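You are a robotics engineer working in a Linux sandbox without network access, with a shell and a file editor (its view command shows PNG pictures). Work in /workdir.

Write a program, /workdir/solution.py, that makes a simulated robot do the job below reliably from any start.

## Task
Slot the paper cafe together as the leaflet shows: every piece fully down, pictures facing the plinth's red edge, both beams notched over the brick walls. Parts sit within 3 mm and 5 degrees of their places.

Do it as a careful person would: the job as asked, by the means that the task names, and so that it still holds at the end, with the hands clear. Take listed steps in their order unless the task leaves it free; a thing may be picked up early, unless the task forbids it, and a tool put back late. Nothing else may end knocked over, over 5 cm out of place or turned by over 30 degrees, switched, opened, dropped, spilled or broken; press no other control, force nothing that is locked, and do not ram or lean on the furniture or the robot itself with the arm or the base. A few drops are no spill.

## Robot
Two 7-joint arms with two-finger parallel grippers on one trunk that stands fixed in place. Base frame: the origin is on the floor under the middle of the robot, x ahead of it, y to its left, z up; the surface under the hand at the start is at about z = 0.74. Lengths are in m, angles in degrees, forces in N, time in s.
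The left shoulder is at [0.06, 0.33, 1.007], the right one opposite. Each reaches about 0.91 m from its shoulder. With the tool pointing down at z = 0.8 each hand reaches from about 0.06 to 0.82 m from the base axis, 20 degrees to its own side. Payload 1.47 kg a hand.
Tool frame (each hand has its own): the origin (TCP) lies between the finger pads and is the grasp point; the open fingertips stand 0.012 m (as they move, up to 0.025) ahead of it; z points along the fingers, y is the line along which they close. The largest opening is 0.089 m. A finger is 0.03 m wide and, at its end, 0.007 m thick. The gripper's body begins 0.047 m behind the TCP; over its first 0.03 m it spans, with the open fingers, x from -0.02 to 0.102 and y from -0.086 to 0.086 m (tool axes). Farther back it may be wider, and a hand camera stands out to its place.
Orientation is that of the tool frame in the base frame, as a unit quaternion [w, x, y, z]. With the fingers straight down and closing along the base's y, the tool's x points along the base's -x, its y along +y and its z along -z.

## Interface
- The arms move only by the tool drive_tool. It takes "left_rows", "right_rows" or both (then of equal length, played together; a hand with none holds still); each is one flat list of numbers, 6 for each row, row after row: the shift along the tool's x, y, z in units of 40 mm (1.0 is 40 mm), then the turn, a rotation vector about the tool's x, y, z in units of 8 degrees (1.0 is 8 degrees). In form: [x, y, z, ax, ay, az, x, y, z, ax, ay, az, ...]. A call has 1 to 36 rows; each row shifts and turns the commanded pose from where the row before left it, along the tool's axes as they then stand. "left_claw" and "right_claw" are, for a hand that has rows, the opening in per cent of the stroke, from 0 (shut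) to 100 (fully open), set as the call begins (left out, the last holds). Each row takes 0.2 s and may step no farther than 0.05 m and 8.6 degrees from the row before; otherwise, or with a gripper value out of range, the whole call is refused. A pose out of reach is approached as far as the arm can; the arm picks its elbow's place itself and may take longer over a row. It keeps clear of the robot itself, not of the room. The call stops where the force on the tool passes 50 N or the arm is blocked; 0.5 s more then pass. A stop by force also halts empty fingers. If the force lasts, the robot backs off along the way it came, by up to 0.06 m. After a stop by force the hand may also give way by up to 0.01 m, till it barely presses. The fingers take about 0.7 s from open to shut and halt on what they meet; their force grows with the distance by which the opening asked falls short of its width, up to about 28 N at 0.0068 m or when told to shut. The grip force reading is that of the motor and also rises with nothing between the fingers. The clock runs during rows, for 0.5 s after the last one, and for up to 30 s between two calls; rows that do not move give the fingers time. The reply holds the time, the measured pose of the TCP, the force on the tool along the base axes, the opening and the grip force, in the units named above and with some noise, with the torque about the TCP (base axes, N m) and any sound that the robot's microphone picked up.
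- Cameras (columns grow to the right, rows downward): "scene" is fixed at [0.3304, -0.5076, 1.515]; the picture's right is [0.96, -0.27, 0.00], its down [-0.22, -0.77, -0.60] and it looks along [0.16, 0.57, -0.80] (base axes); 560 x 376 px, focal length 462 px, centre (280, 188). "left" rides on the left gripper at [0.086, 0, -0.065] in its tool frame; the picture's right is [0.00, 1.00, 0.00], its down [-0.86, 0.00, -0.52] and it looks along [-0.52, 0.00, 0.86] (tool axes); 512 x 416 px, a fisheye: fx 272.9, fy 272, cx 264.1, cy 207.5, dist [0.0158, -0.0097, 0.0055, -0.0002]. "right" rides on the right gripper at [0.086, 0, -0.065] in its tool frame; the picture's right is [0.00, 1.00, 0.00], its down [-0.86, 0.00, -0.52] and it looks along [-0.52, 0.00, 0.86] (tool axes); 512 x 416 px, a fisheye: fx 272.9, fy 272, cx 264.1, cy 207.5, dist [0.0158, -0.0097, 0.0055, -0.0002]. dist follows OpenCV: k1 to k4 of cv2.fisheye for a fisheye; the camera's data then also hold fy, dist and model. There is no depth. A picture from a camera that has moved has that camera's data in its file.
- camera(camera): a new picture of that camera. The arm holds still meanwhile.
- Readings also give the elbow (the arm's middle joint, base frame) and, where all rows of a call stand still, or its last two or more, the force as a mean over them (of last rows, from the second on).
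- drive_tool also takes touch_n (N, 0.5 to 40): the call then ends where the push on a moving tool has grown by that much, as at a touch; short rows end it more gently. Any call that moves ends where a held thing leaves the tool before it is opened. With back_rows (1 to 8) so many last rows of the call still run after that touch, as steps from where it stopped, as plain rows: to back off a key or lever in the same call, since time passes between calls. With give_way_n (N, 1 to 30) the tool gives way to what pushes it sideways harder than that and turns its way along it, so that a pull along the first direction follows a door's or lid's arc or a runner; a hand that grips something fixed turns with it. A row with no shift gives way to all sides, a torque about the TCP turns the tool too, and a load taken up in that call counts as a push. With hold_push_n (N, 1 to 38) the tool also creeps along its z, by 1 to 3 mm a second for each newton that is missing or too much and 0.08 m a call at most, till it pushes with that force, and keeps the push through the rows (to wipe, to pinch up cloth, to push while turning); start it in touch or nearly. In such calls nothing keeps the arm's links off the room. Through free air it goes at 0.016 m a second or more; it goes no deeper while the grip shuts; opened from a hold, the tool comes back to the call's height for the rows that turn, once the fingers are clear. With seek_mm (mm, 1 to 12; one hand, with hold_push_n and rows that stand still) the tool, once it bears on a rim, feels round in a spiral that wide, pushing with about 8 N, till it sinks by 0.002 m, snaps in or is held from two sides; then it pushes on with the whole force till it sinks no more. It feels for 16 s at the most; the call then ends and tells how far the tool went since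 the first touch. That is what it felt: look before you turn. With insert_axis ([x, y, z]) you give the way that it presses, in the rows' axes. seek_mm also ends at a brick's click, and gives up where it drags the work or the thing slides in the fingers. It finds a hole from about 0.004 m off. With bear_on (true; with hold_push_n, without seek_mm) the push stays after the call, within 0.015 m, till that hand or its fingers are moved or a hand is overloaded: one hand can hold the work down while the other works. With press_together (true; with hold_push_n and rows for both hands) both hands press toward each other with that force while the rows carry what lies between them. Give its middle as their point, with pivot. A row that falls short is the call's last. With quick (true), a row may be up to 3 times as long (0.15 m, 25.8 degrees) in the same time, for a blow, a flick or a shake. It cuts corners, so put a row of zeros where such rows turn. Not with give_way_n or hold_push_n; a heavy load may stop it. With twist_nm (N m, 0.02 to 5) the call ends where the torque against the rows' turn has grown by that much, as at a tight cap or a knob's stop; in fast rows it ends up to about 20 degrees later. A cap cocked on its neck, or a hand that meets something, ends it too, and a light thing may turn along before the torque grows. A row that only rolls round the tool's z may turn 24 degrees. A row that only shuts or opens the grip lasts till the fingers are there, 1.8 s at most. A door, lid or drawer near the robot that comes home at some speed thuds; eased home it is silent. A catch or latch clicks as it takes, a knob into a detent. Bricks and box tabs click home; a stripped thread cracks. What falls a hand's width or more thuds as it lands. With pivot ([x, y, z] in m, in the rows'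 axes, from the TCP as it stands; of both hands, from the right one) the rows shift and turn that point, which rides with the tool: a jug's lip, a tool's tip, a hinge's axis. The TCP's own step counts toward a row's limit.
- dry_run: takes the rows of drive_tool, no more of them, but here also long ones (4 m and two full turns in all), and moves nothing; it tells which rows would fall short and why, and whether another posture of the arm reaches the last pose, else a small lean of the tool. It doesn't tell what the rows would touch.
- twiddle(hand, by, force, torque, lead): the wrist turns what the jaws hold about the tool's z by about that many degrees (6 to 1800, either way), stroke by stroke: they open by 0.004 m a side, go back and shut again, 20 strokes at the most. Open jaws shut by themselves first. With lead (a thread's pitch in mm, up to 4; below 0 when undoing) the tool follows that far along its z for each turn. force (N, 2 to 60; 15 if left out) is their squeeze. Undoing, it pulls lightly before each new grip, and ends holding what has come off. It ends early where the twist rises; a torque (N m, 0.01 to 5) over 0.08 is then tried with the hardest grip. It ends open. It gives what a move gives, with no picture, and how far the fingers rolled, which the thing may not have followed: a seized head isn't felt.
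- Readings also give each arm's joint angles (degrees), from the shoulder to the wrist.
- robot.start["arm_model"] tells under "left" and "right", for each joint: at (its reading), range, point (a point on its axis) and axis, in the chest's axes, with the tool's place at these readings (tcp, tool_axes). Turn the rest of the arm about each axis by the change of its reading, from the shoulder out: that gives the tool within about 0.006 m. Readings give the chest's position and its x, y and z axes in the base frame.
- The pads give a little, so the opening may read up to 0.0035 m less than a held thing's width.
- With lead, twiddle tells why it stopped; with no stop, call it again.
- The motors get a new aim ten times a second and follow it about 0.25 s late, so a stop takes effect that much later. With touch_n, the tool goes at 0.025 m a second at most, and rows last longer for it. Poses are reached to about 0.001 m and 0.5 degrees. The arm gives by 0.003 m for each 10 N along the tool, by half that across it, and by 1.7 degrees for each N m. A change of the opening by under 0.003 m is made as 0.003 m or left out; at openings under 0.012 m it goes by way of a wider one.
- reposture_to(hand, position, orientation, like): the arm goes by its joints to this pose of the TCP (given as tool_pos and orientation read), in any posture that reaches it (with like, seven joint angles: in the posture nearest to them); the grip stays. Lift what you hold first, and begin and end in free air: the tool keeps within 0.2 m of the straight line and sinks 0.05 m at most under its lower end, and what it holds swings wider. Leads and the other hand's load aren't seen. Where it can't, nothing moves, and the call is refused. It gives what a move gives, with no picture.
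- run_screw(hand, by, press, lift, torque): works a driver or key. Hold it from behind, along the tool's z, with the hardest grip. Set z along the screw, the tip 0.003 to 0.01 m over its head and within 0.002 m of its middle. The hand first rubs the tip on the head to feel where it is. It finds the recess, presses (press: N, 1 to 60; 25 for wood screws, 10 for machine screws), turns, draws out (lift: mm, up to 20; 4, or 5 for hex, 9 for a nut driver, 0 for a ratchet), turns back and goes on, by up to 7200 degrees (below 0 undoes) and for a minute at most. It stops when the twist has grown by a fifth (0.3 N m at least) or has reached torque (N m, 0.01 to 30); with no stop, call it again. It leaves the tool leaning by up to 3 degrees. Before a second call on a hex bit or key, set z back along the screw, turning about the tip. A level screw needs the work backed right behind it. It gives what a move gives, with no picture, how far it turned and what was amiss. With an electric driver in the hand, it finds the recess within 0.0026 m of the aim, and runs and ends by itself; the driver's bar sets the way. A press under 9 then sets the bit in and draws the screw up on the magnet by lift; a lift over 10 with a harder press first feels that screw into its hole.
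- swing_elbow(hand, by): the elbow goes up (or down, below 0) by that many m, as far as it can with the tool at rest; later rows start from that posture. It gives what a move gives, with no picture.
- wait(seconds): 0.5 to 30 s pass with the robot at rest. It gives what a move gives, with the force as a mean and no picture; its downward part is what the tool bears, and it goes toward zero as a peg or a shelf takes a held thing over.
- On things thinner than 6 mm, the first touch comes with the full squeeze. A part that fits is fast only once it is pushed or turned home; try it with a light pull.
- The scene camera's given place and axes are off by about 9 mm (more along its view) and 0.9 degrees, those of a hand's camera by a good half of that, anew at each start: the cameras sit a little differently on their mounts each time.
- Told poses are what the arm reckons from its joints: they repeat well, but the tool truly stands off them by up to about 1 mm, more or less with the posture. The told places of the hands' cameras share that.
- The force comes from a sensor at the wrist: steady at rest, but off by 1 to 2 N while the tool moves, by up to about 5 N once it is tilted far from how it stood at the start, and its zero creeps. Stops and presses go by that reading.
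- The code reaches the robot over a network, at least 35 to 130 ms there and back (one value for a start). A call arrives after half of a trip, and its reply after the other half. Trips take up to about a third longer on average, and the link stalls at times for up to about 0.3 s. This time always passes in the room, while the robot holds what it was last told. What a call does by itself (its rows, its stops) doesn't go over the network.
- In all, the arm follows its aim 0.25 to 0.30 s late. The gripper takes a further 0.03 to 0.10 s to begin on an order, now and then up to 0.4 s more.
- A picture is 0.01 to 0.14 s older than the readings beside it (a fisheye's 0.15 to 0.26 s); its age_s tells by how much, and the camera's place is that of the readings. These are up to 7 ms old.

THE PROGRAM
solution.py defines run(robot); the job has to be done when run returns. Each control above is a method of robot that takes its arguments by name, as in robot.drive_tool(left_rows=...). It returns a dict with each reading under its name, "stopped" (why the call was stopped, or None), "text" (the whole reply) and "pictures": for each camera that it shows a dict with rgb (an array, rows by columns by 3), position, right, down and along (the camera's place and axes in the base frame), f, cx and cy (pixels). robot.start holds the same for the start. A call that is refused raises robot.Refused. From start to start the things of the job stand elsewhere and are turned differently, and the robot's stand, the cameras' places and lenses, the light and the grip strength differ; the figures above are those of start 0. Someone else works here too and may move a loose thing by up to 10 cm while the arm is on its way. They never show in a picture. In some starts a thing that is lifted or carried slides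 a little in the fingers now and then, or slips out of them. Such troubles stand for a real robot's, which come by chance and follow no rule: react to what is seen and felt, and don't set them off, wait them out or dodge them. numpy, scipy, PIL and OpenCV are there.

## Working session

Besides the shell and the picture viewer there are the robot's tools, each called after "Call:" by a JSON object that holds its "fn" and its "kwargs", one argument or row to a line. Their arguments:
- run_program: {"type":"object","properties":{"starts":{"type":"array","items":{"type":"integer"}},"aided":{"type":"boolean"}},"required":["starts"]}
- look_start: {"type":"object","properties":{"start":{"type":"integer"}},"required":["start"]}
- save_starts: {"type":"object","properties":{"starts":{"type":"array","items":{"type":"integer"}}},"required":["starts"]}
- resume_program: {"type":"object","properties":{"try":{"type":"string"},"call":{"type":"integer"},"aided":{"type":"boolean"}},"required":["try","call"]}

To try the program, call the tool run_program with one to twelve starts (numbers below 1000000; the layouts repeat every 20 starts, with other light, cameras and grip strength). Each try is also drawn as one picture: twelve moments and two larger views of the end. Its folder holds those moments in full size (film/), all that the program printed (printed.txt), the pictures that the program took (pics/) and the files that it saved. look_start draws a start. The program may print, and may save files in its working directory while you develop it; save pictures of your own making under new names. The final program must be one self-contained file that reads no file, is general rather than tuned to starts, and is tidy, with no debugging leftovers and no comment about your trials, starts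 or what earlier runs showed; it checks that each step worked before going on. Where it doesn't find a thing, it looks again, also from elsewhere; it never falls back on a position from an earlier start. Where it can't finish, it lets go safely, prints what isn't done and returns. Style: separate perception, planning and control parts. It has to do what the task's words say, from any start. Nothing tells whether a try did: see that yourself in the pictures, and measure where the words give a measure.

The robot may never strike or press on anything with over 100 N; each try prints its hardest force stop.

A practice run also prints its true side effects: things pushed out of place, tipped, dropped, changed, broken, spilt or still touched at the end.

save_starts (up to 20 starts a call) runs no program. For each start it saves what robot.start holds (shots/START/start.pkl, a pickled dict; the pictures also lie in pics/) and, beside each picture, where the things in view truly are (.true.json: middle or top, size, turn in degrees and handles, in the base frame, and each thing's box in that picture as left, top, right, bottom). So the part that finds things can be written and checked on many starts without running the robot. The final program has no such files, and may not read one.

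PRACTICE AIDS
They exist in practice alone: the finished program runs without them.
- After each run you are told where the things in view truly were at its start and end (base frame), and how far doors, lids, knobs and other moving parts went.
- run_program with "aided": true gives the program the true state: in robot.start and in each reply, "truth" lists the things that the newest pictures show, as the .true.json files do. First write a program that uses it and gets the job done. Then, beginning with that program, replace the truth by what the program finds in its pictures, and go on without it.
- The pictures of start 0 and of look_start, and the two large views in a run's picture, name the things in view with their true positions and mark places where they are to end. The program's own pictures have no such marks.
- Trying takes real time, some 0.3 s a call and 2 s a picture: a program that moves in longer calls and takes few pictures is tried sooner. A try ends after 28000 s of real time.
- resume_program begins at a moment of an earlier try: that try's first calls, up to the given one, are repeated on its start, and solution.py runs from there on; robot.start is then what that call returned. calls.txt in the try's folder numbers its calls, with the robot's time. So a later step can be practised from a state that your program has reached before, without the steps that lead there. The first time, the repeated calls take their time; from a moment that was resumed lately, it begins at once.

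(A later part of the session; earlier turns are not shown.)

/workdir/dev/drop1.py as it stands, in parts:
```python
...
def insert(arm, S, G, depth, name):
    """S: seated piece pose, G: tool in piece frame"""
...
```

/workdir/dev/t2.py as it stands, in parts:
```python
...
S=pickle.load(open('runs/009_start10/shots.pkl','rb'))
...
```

```bash
cd /workdir; cat dev/drop1.py | tail -n +1 | grep -v '^\s*$' | tail -170; cat dev/t2.py; cat dev/base.py
```

```text
        self.resync()
    def read(self, key): return self.rig.last[f'{self.name}_{key}']
    @property
    def pose(self):
        w, x, y, z = self.read('orientation')
        T = np.eye(4); T[:3, :3] = Rotation.from_quat([x, y, z, w]).as_matrix(); T[:3, 3] = self.read('tool_pos')
        return T
    def resync(self, doubt=1.0): self.aim = self.pose; self.doubt = doubt
    def drive(self, goals, claw=None, step=0.045, still=0, contact=False, **kw):
        rows = []; at = self.aim; travel = 0
        for G in goals:
            d = unpose(inv(at) @ G); dist = np.linalg.norm(d[:3]); travel += dist
            roll = np.linalg.norm(d[3:5]) < 1e-3 and dist < 1e-6
            n = int(max(1, np.ceil(dist / step), np.ceil(np.linalg.norm(d[3:]) / 8.4)))
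            A = at
            for k in range(1, n + 1):
                B = blend(A, G, k / n); d = unpose(inv(at) @ B); at = B
                rows.append(np.r_[d[:3] / 0.04, d[3:] / 8])
        rows += [np.zeros(6)] * still
        if claw is not None: kw[self.name + '_claw'] = claw
        for i in range(0, len(rows), 36):
            r = self.rig.last = self.rig.robot.drive_tool(**{self.name + '_rows': np.ravel(rows[i:i + 36]).tolist()}, **kw)
            self.rig.calls += 1; self.rig.log.append((self.rig.tag, self.name, {k: v for k, v in r.items() if k != 'pictures'}))
            if r['stopped']:
                self.resync(0.1 if 'measured one' in r['stopped'] else 1.0)
                if 'as was asked' not in r['stopped']: print('  !!', self.rig.calls, r['t'], r['stopped'], self.pose[:3, 3] * 1000)
                return r['stopped']
        self.aim = at
        if not contact:
            if np.linalg.norm(self.pose[:3, 3] - at[:3, 3]) > 1.8 * MM:
                self.resync()
            else:
                self.doubt += (travel / 0.15) ** 2; k = self.doubt / (self.doubt + 1)
                self.aim = blend(self.aim, self.pose, k); self.doubt *= 1 - k
    def look(self, tag=''):
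        got = self.rig.robot.camera(camera=self.name); self.rig.calls += 1
        pic = got['pictures'][self.name]
        self.rig.shots.append(dict(pic, tag=tag, cam=self.name, reading={k: v for k, v in self.rig.last.items() if k != 'pictures'}, truth=got.get('truth')))
        return View(pic, self.pose)
class Rig:
    def __init__(self, robot):
        self.robot = robot; self.last = robot.start; self.shots = []; self.calls = 0; self.log = []; self.tag = ''
        self.arms = [Arm(self, 'left'), Arm(self, 'right')]
KIT = {  # rail x, y, height, grip y, grip z, slot x, y, z, yaw
 'espresso': (30, -175, 72, 0, 48, 36, 36, -12, 0), 'dresser': (30, -265, 79, 0, 55, 36, -34, -12, 0),
 'counter': (30, 255, 59, 0, 36, 9, 20, -12, 0), 'plant': (30, 160, 65, 0, 38, 9, -52, -12, 0),
 'bluechair': (-45, 160, 54, 0, 24, -19, -37, -12, 0), 'table': (-45, 290, 50, 0, 26, -19, -2, -12, 0),
 'redchair': (-45, -165, 55, 0, 24, -19, 33, -12, 0), 'flowers': (-45, -270, 40, 0, 20, -52, 50, -12, 0),
 'chalkboard': (-45, 222, 49, 0, 26, -52, -54, -12, 0),
 'brickL': (120, 222, 112, 0, 85, 0, 80, -12, 90), 'brickR': (120, -222, 112, 0, 85, 0, -80, -12, 90), 'striped': (127, 0, 112, 0, 85, 64, 0, -12, 0),
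 'bunting': (-110, 222, 27, 0, 14, 40, 0, 80, 0), 'awning': (-110, -222, 38, 0, 16, -40, 0, 80, 0)}
def home(arm): return pose((0.33, arm.s * 0.30, 1.03), (0, 0, arm.s * 30)) @ DOWN
def calibrate(arm, P0):
    obs = []
    for x, y, z, yaw, tilt in [(-.07, .09, .13, 10, -20), (.01, .0, .15, 25, 0), (-.09, .01, .12, 85, 0), (.02, .02, .12, 95, 0), (-.02, .06, .10, 110, 22),
                               (-.03, -.02, .12, 135, -18), (-.03, .09, .13, 170, 0), (-.01, .0, .12, 200, 15)]:
        arm.drive([P0 @ pose((x, arm.s * y, z), (0, 0, arm.s * yaw)) @ pose(turn=(0, tilt, 0)) @ DOWN], claw=12, still=1)
        v = arm.look('cal'); T, P, U = pnp(v, inv(v.told) @ P0); obs.append((v, T, len(P)))
    X0 = inv(v.tool) @ v.told
    W = np.array([.25 * MM] * 3 + [.15, .15, .08])
    def f(x):
        X = X0 @ pose(x[:3], x[3:6]); Pl = P0 @ pose(x[6:9], (0, 0, x[9]))
        return np.concatenate([unpose(inv(Pl) @ v.tool @ X @ T) / W for v, T, n in obs])
    r = least_squares(f, np.zeros(10), x_scale='jac'); x = r.x
    arm.X = X0 @ pose(x[:3], x[3:6]); arm.plinth = P0 @ pose(x[6:9], (0, 0, x[9]))
    print(arm.name, 'mount', x[:3] * 1000, x[3:6], 'plinth', x[6:9] * 1000, round(x[9], 2), 'rms', np.sqrt(np.mean(r.fun.reshape(-1, 6) ** 2, 0)), [o[2] for o in obs])
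    arm.drive([P0 @ pose((-0.05, 0, .2), (0, 0, arm.s * 110)) @ DOWN, home(arm)])
def refind(arm, tag):
    v = arm.look(tag); C = v.tool @ arm.X
    P, U = corners(v, inv(C) @ arm.plinth, 3 * MM)
    r = least_squares(lambda d: (v.pixels(apply(inv(C) @ arm.plinth @ pose(d[:3], (0, 0, d[3])), P)) - U).ravel(), np.zeros(4), loss='soft_l1', f_scale=0.2, x_scale='jac')
    print('  refind', len(P), r.x[:3] * 1000, round(r.x[3], 2), round(np.sqrt(np.mean(r.fun ** 2)), 2))
    arm.plinth = arm.plinth @ pose(r.x[:3], (0, 0, r.x[3]))
def insert(arm, S, G, depth, name):
    """S: seated piece pose, G: tool in piece frame"""
    def where(): return (inv(S) @ arm.pose @ inv(G))[:3, 3] * 1000
    log = []
    for dx in (0, 0.5, -0.5, 1.0, -1.0, 0.25, -0.25, 1.5, -1.5, 0.75, -0.75):
        at = lambda z: S @ pose((dx * MM, 0, z * MM)) @ G
        arm.drive([at(depth + 2.5)], step=0.02)
        stop = arm.drive([at(depth - 4)], step=1.3 * MM, touch_n=4, contact=True)
        log.append(where())
        if not stop or where()[2] < depth - 2.5:
            stop = arm.drive([at(-2)], step=2 * MM, touch_n=5, contact=True)
            log.append(where())
            if where()[2] < 1.5: break
    if len(log) > 2: print(name, 'pokes', *log[:6], len(log), 'F', arm.read('force'), 'call', arm.rig.calls)
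NAMES = dict(espresso='espresso', dresser='dresser', counter='counter', plant='plant', bluechair='blue chair', table='table', redchair='red chair', flowers='flower', chalkboard='chalk', brickL='brick', brickR='brick', striped='striped', bunting='bunting', awning='awning')
LANE = dict(espresso=33, dresser=33, plant=9, counter=9, bluechair=-19, table=-19, redchair=-42, flowers=-52, chalkboard=-72)
ORDER = 'espresso dresser plant counter bluechair table redchair flowers chalkboard brickL brickR striped bunting awning'.split()
def run(robot):
    rig = Rig(robot)
    rng = np.random.default_rng(int(abs(robot.start['left_tool_pos'][0] * 1e4 + robot.start['pictures']['scene']['rgb'].sum())))
    def thing(key, near=None):
        ts = [t for t in rig.last['truth'] if key in t['name']]
        return min(ts, key=lambda t: 0 if near is None else np.linalg.norm(np.array(t['centre']) - near)) if ts else None
    t = thing('plinth'); P0 = pose(np.array(t['centre']) + [0, 0, 0.008], (0, 0, t['yaw'] + 90))
    for arm in sorted(rig.arms, key=lambda a: a.read('joint angles')[6]):
        H = home(arm); x, y, z, w = Rotation.from_matrix(H[:3, :3]).as_quat()
        rig.last = robot.reposture_to(hand=arm.name, position=H[:3, 3].tolist(), orientation=[w, x, y, z], like=[20, -30, -10, 135, 0, 70, -130]); arm.resync(); rig.calls += 1
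    robot.camera(camera='scene')
    for arm in rig.arms: calibrate(arm, P0)
    def shot(arm, tag):
        arm.look(tag); rig.shots[-1].update(X=arm.X, plinth=arm.plinth)
    L, R = rig.arms
    print(robot.dry_run(left_rows=[0, 0, -3, 0, 0, 0]), robot.dry_run(left_rows=[-20, 0, 0, 0, 0, 0]), robot.dry_run(left_rows=[0, 0, 0, 0, 0, 15]))
    if abs(P0[0, 3] - 0.52) < 0.01:
        R.drive([pose((0.30, -0.02, 1.07), (0, 0, 0)) @ pose(turn=(0, -55, 0)) @ DOWN @ pose((-0.086, 0, 0.064))], claw=100)
        for yaw, claws in ((180, (0, 12, 30, 60, 100)), (90, (0, 100))):
            for c in claws:
                L.drive([pose((0.58, -0.02, 0.98), (0, 0, yaw)) @ DOWN], claw=c, still=5); shot(R, 'grip')
        R.drive([home(R)]); L.drive([home(L)])
    top = lambda T, z: raised(T, P0[2, 3] + z - T[2, 3])
    for name in ORDER:
        rx, ry, h, gy, gz, sx, sy, sz, syaw = KIT[name]; gz = max(14, h - 35)
        def reach(a): return max(np.linalg.norm(apply(P0, np.array(q) * MM)[:2] - [0.06, a.s * 0.33]) for q in ((rx, ry, 0), (sx, sy, 0)))
        arm, other = sorted(rig.arms, key=lambda a: reach(a) - 0.05 * a.s * np.sign(ry))
        G = pose((0, gy * MM, (gz + 25) * MM), (0, 0, arm.s * 90)) @ DOWN
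        if np.linalg.norm(other.pose[:3, 3] - home(other)[:3, 3]) > 0.01: other.drive([home(other)])
        Rl = arm.plinth @ pose((rx * MM, ry * MM, -0.016))
        arm.drive([top(Rl, 0.125 - gz * MM) @ G], claw=12)
        t = thing(NAMES[name], Rl[:3, 3])
        if t and (t['tilt'] > 6 or np.linalg.norm(t['centre'][:2] - Rl[:2, 3]) > 0.006): print(name, 'disturbed', t); continue
        if arm.drive([Rl @ G], step=0.015): arm.drive([raised(arm.aim, 0.1)]); continue
        arm.drive([], claw=0, still=3, contact=True)
        S = arm.plinth @ pose(np.array([sx, sy, sz]) * MM, (0, 0, arm.s * syaw))
        z = 0.036 if sz < 0 else 0.12
        way = [top(Rl, z)]
        if name in LANE: way += [arm.plinth @ pose((LANE[name] * MM, y * MM, z)) for y in (ry, sy)]
        if syaw: way += [arm.plinth @ pose((0.03, ry * MM, z), (0, 0, arm.s * 90))]
        way += [top(S, z)]
        drop = rng.random() < 0.62
        if drop:
            lens = np.array([np.linalg.norm(a[:3, 3] - b[:3, 3]) for a, b in zip(way, way[1:])]); d = rng.random() ** 0.7 * lens.sum()
            i = int(np.searchsorted(np.cumsum(lens), d)); k = (d - lens[:i].sum()) / lens[i]
            at = blend(way[i], way[i + 1], k)
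            arm.drive([w @ G for w in way[:i + 1]] + [at @ G])
            on = blend(way[i], way[i + 1], min(1, k + 0.04 / lens[i]))
            arm.drive([on @ G], claw=20, step=0.02, still=3)
            arm.drive([top(arm.aim, 0.17)], claw=100)
            c = (inv(arm.plinth) @ at)[:3, 3] * [1, 1, 0]
            for yaw in (10, 80, 150, 220):
                T = arm.plinth @ pose(c, (0, 0, arm.s * yaw)) @ pose((-0.03, 0, 0.145)) @ DOWN
                arm.drive([T], still=1); shot(arm, name + '_drop'); rig.shots[-1]['at'] = at
            print(name, 'dropped at', c * 1000, thing(NAMES[name], at[:3, 3]))
            arm.drive([blend(arm.aim, top(Rl, 0.15) @ G, 0.5)])
            continue
        if arm.drive([w @ G for w in way]) or arm.read('finger_gap') < 0.002: print(name, 'LOST'); arm.drive([top(arm.aim, 0.17)]); continue
        refind(arm, name + '_own'); rig.shots[-1].update(X=arm.X, plinth=arm.plinth)
        S = arm.plinth @ pose(np.array([sx, sy, sz]) * MM, (0, 0, arm.s * syaw))
        t = thing(NAMES[name], arm.pose[:3, 3]); G0 = G
        off = apply(G @ inv(arm.pose), t['centre']) * 1000 - [0, 0, h / 2]
        if off[2] < -2: G = pose((0, 0, -off[2] * MM)) @ G
        insert(arm, S, G, 12 if sz < 0 else 20, name)
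        arm.drive([], claw=12, still=3, contact=True)
        if h > 70 and thing(NAMES[name], arm.pose[:3, 3])['foot_top_z'][0] < 0.757:
            for variant in 'ABCDE' * 2:
                dx = rng.uniform(-0.4, 0.4)
                arm.drive([S @ pose((dx * MM, 0, 0)) @ G0], claw=12, still=1); arm.drive([], claw=0, still=3, contact=True)
                if variant in 'AE': arm.drive([raised(arm.aim, -0.002)], step=0.001, touch_n=4, contact=True)
                if variant == 'B': arm.drive([raised(arm.aim, 0.001)], contact=True)
                if variant == 'D': arm.drive([raised(arm.aim, -0.003)], step=0.001, contact=True)
                arm.drive([], still=3, contact=True); F = arm.read('mean force'); rel = unpose(inv(S) @ arm.pose @ inv(G0)) * [1000, 1000, 1000, 1, 1, 1]
                arm.drive([], claw=20 if variant != 'E' else 6, still=2, contact=True); t1 = thing(NAMES[name], arm.pose[:3, 3])
                arm.drive([], still=6, contact=True); t2 = thing(NAMES[name], arm.pose[:3, 3])
                print('  release', name, variant, round(dx, 1), 'F', F, 'rel', rel, t1['tilt'], t2['tilt'], np.round(apply(inv(S), t2['centre'])[0] * 1000))
                arm.resync()
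        arm.drive([top(arm.aim, 0.16)], step=0.02)
    for arm in rig.arms: arm.drive([home(arm)])
    pickle.dump(rig.shots, open('shots.pkl', 'wb'))
import sys; sys.path.insert(0,'dev')
from proto import *
S=pickle.load(open('runs/009_start10/shots.pkl','rb'))
def tool(s):
    r=s['reading']; w,x,y,z=r[s['cam']+'_orientation']; T=np.eye(4); T[:3,:3]=Rotation.from_quat([x,y,z,w]).as_matrix(); T[:3,3]=r[s['cam']+'_tool_pos']; return T
def rect(s,P,w,z0,z1,res=0.25,x=-1.5):
    v=View(s,tool(s)); C=v.tool@s['X']
    ys=np.arange(w/2,-w/2-1e-6,-res); zs=np.arange(z1,z0-1e-6,-res)
    Y,Z=np.meshgrid(ys,zs); G=np.stack([np.full_like(Y,x),Y,Z],-1)*MM
    uv=v.pixels(apply(inv(C)@P,G)).astype(np.float32)
    return cv2.remap(v.rgb,uv[...,0],uv[...,1],cv2.INTER_CUBIC)
if __name__=='__main__':
    rows=[]
    for n,z0,z1 in (('bunting',-8,45),('awning',-8,45),('brickL',80,120)):
        for s in [s for s in S if s['tag']==n+'_show'][:3]:
            im=rect(s,s['piece'],200,z0,z1,0.125).copy()
            im=np.clip(im*1.6,0,255).astype(np.uint8)
            for z in range(z0//5*5+5,z1,5):
                y=int((z1-z)/0.125); cv2.line(im,(0,y),(30,y),(255,255,0),1); cv2.putText(im,str(z),(32,y+4),0,0.4,(255,255,0))
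                cv2.line(im,(1570,y),(1600,y),(255,255,0),1)
            rows.append(im)
    cv2.imwrite('view/beams.png',np.vstack([rows[1],rows[4],rows[7],rows[0]])[...,::-1])
import pickle
import numpy as np
import cv2
from scipy.spatial.transform import Rotation as Rot

def quat_to_R(q):
    return Rot.from_quat([q[1], q[2], q[3], q[0]]).as_matrix()

def R_to_quat(R):
    x, y, z, w = Rot.from_matrix(R).as_quat()
    return [w, x, y, z]

def rz(deg):
    return Rot.from_euler('z', deg, degrees=True).as_matrix()
def ry(deg):
    return Rot.from_euler('y', deg, degrees=True).as_matrix()
def rx(deg):
    return Rot.from_euler('x', deg, degrees=True).as_matrix()

DOWN = np.diag([-1.0, 1.0, -1.0])
CAM_T = np.array([0.086, 0, -0.065])
CAM_R = np.array([[0, 1, 0], [-0.856, 0, -0.517], [-0.517, 0, 0.856]]).T

def project(pic, P):
    P = np.asarray(P, float)
    R = np.array([pic['right'], pic['down'], pic['along']], float)
    Q = (P - np.asarray(pic['position'])) @ R.T
    if pic.get('model') == 'fisheye':
        r = np.hypot(Q[..., 0], Q[..., 1]) + 1e-12
        th = np.arctan2(r, Q[..., 2])
        k = pic['dist']; t2 = th * th
        s = th * (1 + t2 * (k[0] + t2 * (k[1] + t2 * (k[2] + t2 * k[3])))) / r
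        return np.stack([pic['f'] * Q[..., 0] * s + pic['cx'], pic['fy'] * Q[..., 1] * s + pic['cy']], -1)
    return np.stack([pic['f'] * Q[..., 0] / Q[..., 2] + pic['cx'], pic['f'] * Q[..., 1] / Q[..., 2] + pic['cy']], -1)

def rays(pic, uv):
    uv = np.asarray(uv, float)
    R = np.array([pic['right'], pic['down'], pic['along']], float)
    x = (uv[..., 0] - pic['cx']) / pic['f']; y = (uv[..., 1] - pic['cy']) / pic.get('fy', pic['f'])
    if pic.get('model') == 'fisheye':
        td = np.hypot(x, y) + 1e-12; th = td.copy(); k = pic['dist']
        for _ in range(8):
            t2 = th * th
            th = td / (1 + t2 * (k[0] + t2 * (k[1] + t2 * (k[2] + t2 * k[3]))))
        d = np.stack([x / td * np.sin(th), y / td * np.sin(th), np.cos(th)], -1)
    else:
        d = np.stack([x, y, np.ones_like(x)], -1); d /= np.linalg.norm(d, axis=-1, keepdims=True)
    return d @ R

def triangulate(obs):
    A = np.zeros((3, 3)); b = np.zeros(3)
    for pic, uv in obs:
        d = rays(pic, uv); M = np.eye(3) - np.outer(d, d)
        A += M; b += M @ np.asarray(pic['position'])
    return np.linalg.solve(A, b)

def rectify(pic, origin, ex, ey, w, h, res, interp=cv2.INTER_CUBIC):
    u, v = np.meshgrid(np.arange(int(round(w / res))) * res, np.arange(int(round(h / res))) * res)
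    P = np.asarray(origin) + u[..., None] * np.asarray(ex) + v[..., None] * np.asarray(ey)
    uv = project(pic, P).astype(np.float32)
    return cv2.remap(pic['rgb'], uv[..., 0], uv[..., 1], interp)

class Bot:
    def __init__(self, robot):
        self.r = robot; self.last = robot.start; self.shots = []; self.cmd = {}; self.quiet = False
    def pose(self, hand):
        return np.array(self.last[hand + '_tool_pos']), quat_to_R(self.last[hand + '_orientation'])
    def rows(self, p0, R0, p1, R1, step=0.04, turn=8.0):
        rv = Rot.from_matrix(R0.T @ R1).as_rotvec()
        n = int(max(1, np.ceil(np.linalg.norm(p1 - p0) / step), np.ceil(np.degrees(np.linalg.norm(rv)) / turn)))
        out = []; R = R0
        dR = Rot.from_rotvec(rv / n).as_matrix()
        for i in range(n):
            out.append(list(R.T @ (p1 - p0) / n / 0.04) + list(np.degrees(rv / n) / 8))
            R = R @ dR
        return out
    def go(self, hand, p, R, claw=None, step=0.04, still=0, **kw):
        p0, R0 = self.cmd.get(hand) or self.pose(hand)
        p = np.array(p, float); self.cmd[hand] = (p, R)
        rows = self.rows(p0, R0, np.array(p, float), R, step) + [[0] * 6] * still
        while rows:
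            a = {hand + '_rows': [float(x) for r in rows[:36] for x in r]}
            if claw is not None: a[hand + '_claw'] = claw
            self.last = self.r.drive_tool(**a, **kw); rows = rows[36:]
            if self.last['stopped']: print('stopped', self.last['stopped']); self.cmd.pop(hand); break
        q, Q = self.pose(hand)
        if not self.quiet or np.linalg.norm(q - p) > 0.002: print(hand, 'go', np.round(p, 4), 'err mm', np.round((q - p) * 1000, 1), 'deg', np.round(np.degrees(Rot.from_matrix(Q @ R.T).as_rotvec()), 2), self.last[hand + '_joint angles'], 'F', self.last[hand + '_force'], 'gap', self.last[hand + '_finger_gap'], self.last[hand + '_grasp_force'], 't', self.last['t'])
        return self.last
    def shot(self, cam, tag=''):
        got = self.r.camera(camera=cam)
        pic = dict(got['pictures'][cam]); pic['tag'] = tag; pic['cam'] = cam
        pic['reading'] = {k: v for k, v in self.last.items() if k != 'pictures'}
        self.shots.append(pic)
        return pic
    def look(self, hand, campos, R, tag='', claw=None):
        self.go(hand, np.array(campos) - R @ CAM_T, R, claw, still=2)
        return self.shot(hand, tag)
    def save(self):
        pickle.dump(self.shots, open('shots.pkl', 'wb'))

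KIT = {  # rail x, y, width, height, slot x, y
 'espresso': (0.03, -0.175, .051, .072, .036, .036), 'dresser': (0.03, -0.265, .053, .079, .036, -.034),
 'counter': (0.03, 0.255, .080, .059, .009, .020), 'plant': (0.03, 0.16, .031, .065, .009, -.052),
 'bluechair': (-0.045, 0.16, .024, .054, -.019, -.037), 'table': (-0.045, 0.29, .037, .050, -.019, -.002),
 'redchair': (-0.045, -0.165, .025, .055, -.019, .033), 'flowers': (-0.045, -0.27, .039, .040, -.052, .050),
 'chalkboard': (-0.045, 0.222, .031, .049, -.052, -.054), 'striped': (0.127, 0.0, .148, .112, .064, 0),
 'brickR': (0.12, -0.222, .12, .112, 0, -.08), 'brickL': (0.12, 0.222, .12, .112, 0, .08),
 'bunting': (-0.11, 0.222, .182, .027, .04, 0), 'awning': (-0.11, -0.222, .182, .038, -.04, 0)}
```

View /workdir/start0/pics/000_scene.png

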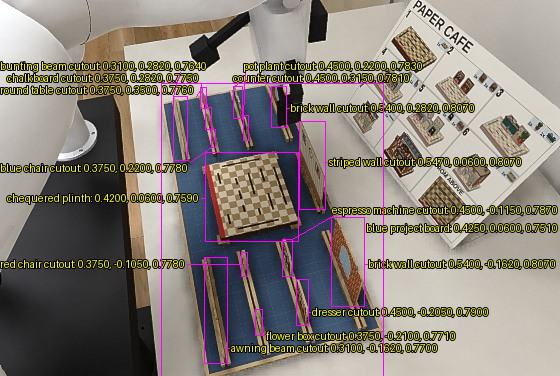

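```bash
cd /workdir; python3 - <<'E'
import sys; sys.path.insert(0,'dev')
from t2 import *
print([(i,s['tag'],s['cam']) for i,s in enumerate(S)])
print([k for k in S[30]])
import json
t=json.load(open('shots/0/pics/000_scene.true.json'))
print(type(t)); print(json.dumps(t)[:3000])
E
```

```text
[(0, 'cal', 'left'), (1, 'cal', 'left'), (2, 'cal', 'left'), (3, 'cal', 'left'), (4, 'cal', 'left'), (5, 'cal', 'left'), (6, 'cal', 'left'), (7, 'cal', 'left'), (8, 'cal', 'right'), (9, 'cal', 'right'), (10, 'cal', 'right'), (11, 'cal', 'right'), (12, 'cal', 'right'), (13, 'cal', 'right'), (14, 'cal', 'right'), (15, 'cal', 'right'), (16, 'brickL_rail', 'left'), (17, 'brickL_rail', 'left'), (18, 'plant_rail', 'left'), (19, 'plant_rail', 'left'), (20, 'counter_rail', 'left'), (21, 'counter_rail', 'left'), (22, 'bluechair_rail', 'left'), (23, 'bluechair_rail', 'left'), (24, 'chalkboard_rail', 'left'), (25, 'chalkboard_rail', 'left'), (26, 'table_rail', 'left'), (27, 'table_rail', 'left'), (28, 'bunting_rail', 'left'), (29, 'bunting_rail', 'left'), (30, 'striped_rail', 'right'), (31, 'striped_rail', 'right'), (32, 'brickR_rail', 'right'), (33, 'brickR_rail', 'right'), (34, 'dresser_rail', 'right'), (35, 'dresser_rail', 'right'), (36, 'espresso_rail', 'right'), (37, 'espresso_rail', 'right'), (38, 'flowers_rail', 'right'), (39, 'flowers_rail', 'right'), (40, 'redchair_rail', 'right'), (41, 'redchair_rail', 'right'), (42, 'awning_rail', 'right'), (43, 'awning_rail', 'right'), (44, 'espresso_show', 'left'), (45, 'espresso_show', 'left'), (46, 'espresso_show', 'left'), (47, 'espresso', 'left'), (48, 'espresso_own', 'right'), (49, 'espresso_done', 'left'), (50, 'dresser_show', 'left'), (51, 'dresser_show', 'left'), (52, 'dresser_show', 'left'), (53, 'dresser', 'left'), (54, 'dresser_own',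 'right'), (55, 'dresser_done', 'left'), (56, 'counter_show', 'right'), (57, 'counter_show', 'right'), (58, 'counter_show', 'right'), (59, 'counter', 'right'), (60, 'counter_own', 'left'), (61, 'counter_done', 'right'), (62, 'plant_show', 'right'), (63, 'plant_show', 'right'), (64, 'plant_show', 'right'), (65, 'plant', 'right'), (66, 'plant_own', 'left'), (67, 'plant_done', 'right'), (68, 'bluechair_show', 'right'), (69, 'bluechair_show', 'right'), (70, 'bluechair_show', 'right'), (71, 'bluechair', 'right'), (72, 'bluechair_own', 'left'), (73, 'bluechair_done', 'right'), (74, 'table_show', 'right'), (75, 'table_show', 'right'), (76, 'table_show', 'right'), (77, 'table', 'right'), (78, 'table_own', 'left'), (79, 'table_done', 'right'), (80, 'redchair_show', 'left'), (81, 'redchair_show', 'left'), (82, 'redchair_show', 'left'), (83, 'redchair', 'left'), (84, 'redchair_own', 'right'), (85, 'redchair_done', 'left'), (86, 'flowers_show', 'left'), (87, 'flowers_show', 'left'), (88, 'flowers_show', 'left'), (89, 'flowers', 'left'), (90, 'flowers_own', 'right'), (91, 'flowers_done', 'left'), (92, 'chalkboard_show', 'right'), (93, 'chalkboard_show', 'right'), (94, 'chalkboard_show', 'right'), (95, 'chalkboard', 'right'), (96, 'chalkboard_own', 'left'), (97, 'chalkboard_done', 'right'), (98, 'brickL_show', 'right'), (99, 'brickL_show', 'right'), (100, 'brickL_show', 'right'), (101, 'brickL', 'right'), (102, 'brickL_own', 'left'), (103, 'brickL_done', 'right'), (104, 'brickR_show', 'left'), (105, 'brickR_show', 'left'), (106, 'brickR_show', 'left'), (107, 'brickR', 'left'), (108, 'brickR_own', 'right'), (109, 'brickR_done', 'left'), (110, 'striped_show', 'right'), (111, 'striped_show', 'right'), (112, 'striped_show', 'right'), (113, 'striped', 'right'), (114, 'striped_own', 'left'),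 (115, 'striped_done', 'right'), (116, 'bunting_show', 'right'), (117, 'bunting_show', 'right'), (118, 'bunting_show', 'right'), (119, 'bunting', 'right'), (120, 'bunting_own', 'left'), (121, 'bunting_done', 'right'), (122, 'awning_show', 'left'), (123, 'awning_show', 'left'), (124, 'awning_show', 'left'), (125, 'awning', 'left'), (126, 'awning_own', 'right'), (127, 'awning_done', 'left')]
['position', 'right', 'down', 'along', 'f', 'cx', 'cy', 'fy', 'dist', 'model', 'age_s', 'rgb', 'tag', 'cam', 'reading', 'truth', 'X', 'plinth']
<class 'dict'>
{"time_s": 0.0, "things": [{"name": "espresso machine cutout", "centre": [0.45, -0.115, 0.787], "size": [0.051, 0.003, 0.072], "yaw": -90.0, "tilt": 0, "foot_top_z": [0.751, 0.823], "box": [282, 239, 292, 276]}, {"name": "dresser cutout", "centre": [0.45, -0.205, 0.79], "size": [0.053, 0.003, 0.079], "yaw": -90.0, "tilt": 0, "foot_top_z": [0.751, 0.83], "box": [296, 279, 308, 325]}, {"name": "counter cutout", "centre": [0.45, 0.315, 0.781], "size": [0.08, 0.003, 0.059], "yaw": -90.0, "tilt": 0, "foot_top_z": [0.751, 0.81], "box": [233, 86, 242, 118]}, {"name": "pot plant cutout", "centre": [0.45, 0.22, 0.783], "size": [0.031, 0.003, 0.065], "yaw": -90.0, "tilt": 0, "foot_top_z": [0.751, 0.816], "box": [243, 115, 248, 140]}, {"name": "red chair cutout", "centre": [0.375, -0.105, 0.778], "size": [0.025, 0.003, 0.055], "yaw": -90.0, "tilt": 0, "foot_top_z": [0.751, 0.806], "box": [241, 252, 247, 276]}, {"name": "round table cutout", "centre": [0.375, 0.35, 0.776], "size": [0.037, 0.003, 0.05], "yaw": -90.0, "tilt": 0, "foot_top_z": [0.751, 0.801], "box": [200, 87, 206, 108]}, {"name": "blue chair cutout", "centre": [0.375, 0.22, 0.778], "size": [0.024, 0.003, 0.054], "yaw": -90.0, "tilt": 0, "foot_top_z": [0.751, 0.805], "box": [211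, 129, 215, 147]}, {"name": "flower box cutout", "centre": [0.375, -0.21, 0.771], "size": [0.039, 0.003, 0.04], "yaw": -90.0, "tilt": 0, "foot_top_z": [0.751, 0.791], "box": [255, 309, 262, 335]}, {"name": "chalkboard cutout", "centre": [0.375, 0.282, 0.775], "size": [0.031, 0.003, 0.049], "yaw": -90.0, "tilt": 0, "foot_top_z": [0.751, 0.8], "box": [205, 107, 211, 129]}, {"name": "striped wall cutout", "centre": [0.547, 0.06, 0.807], "size": [0.148, 0.003, 0.112], "yaw": -90.0, "tilt": 0, "foot_top_z": [0.751, 0.862], "box": [299, 121, 325, 209]}, {"name": "brick wall cutout", "centre": [0.54, 0.282, 0.807], "size": [0.12, 0.003, 0.112], "yaw": -90.0, "tilt": 0, "foot_top_z": [0.751, 0.862], "box": [271, 86, 286, 127]}, {"name": "brick wall cutout", "centre": [0.54, -0.162, 0.807], "size": [0.12, 0.003, 0.112], "yaw": -90.0, "tilt": 0, "foot_top_z": [0.751, 0.862], "box": [331, 217, 364, 306]}, {"name": "bunting beam cutout", "centre": [0.31, 0.282, 0.764], "size": [0.182, 0.003, 0.027], "yaw": -90.0, "tilt": 0, "foot_top_z": [0.751, 0.778], "box": [173, 96, 187, 160]}, {"name": "awning beam cutout", "centre": [0.31, -0.162, 0.77], "size": [0.182, 0.003, 0.038], "yaw": -90.0, "tilt": 0, "foot_top_z": [0.751, 0.789], "box": [204, 257, 227, 363]}, {"name": "chequered plinth", "centre": [0.42, 0.06, 0.759], "size": [0.184, 0.15, 0.016], "yaw": -90.0, "tilt": 0, "foot_top_z": [0.751, 0.767], "box": [205, 152, 298, 241]}, {"name": "blue project board", "centre": [0.425, 0.06, 0.751], "size": [0.66, 0.3, 0.022], "yaw": -90.0, "tilt": 0, "foot_top_z": [0.74, 0.762], "box": [161, 83, 383, 376]}]}
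```

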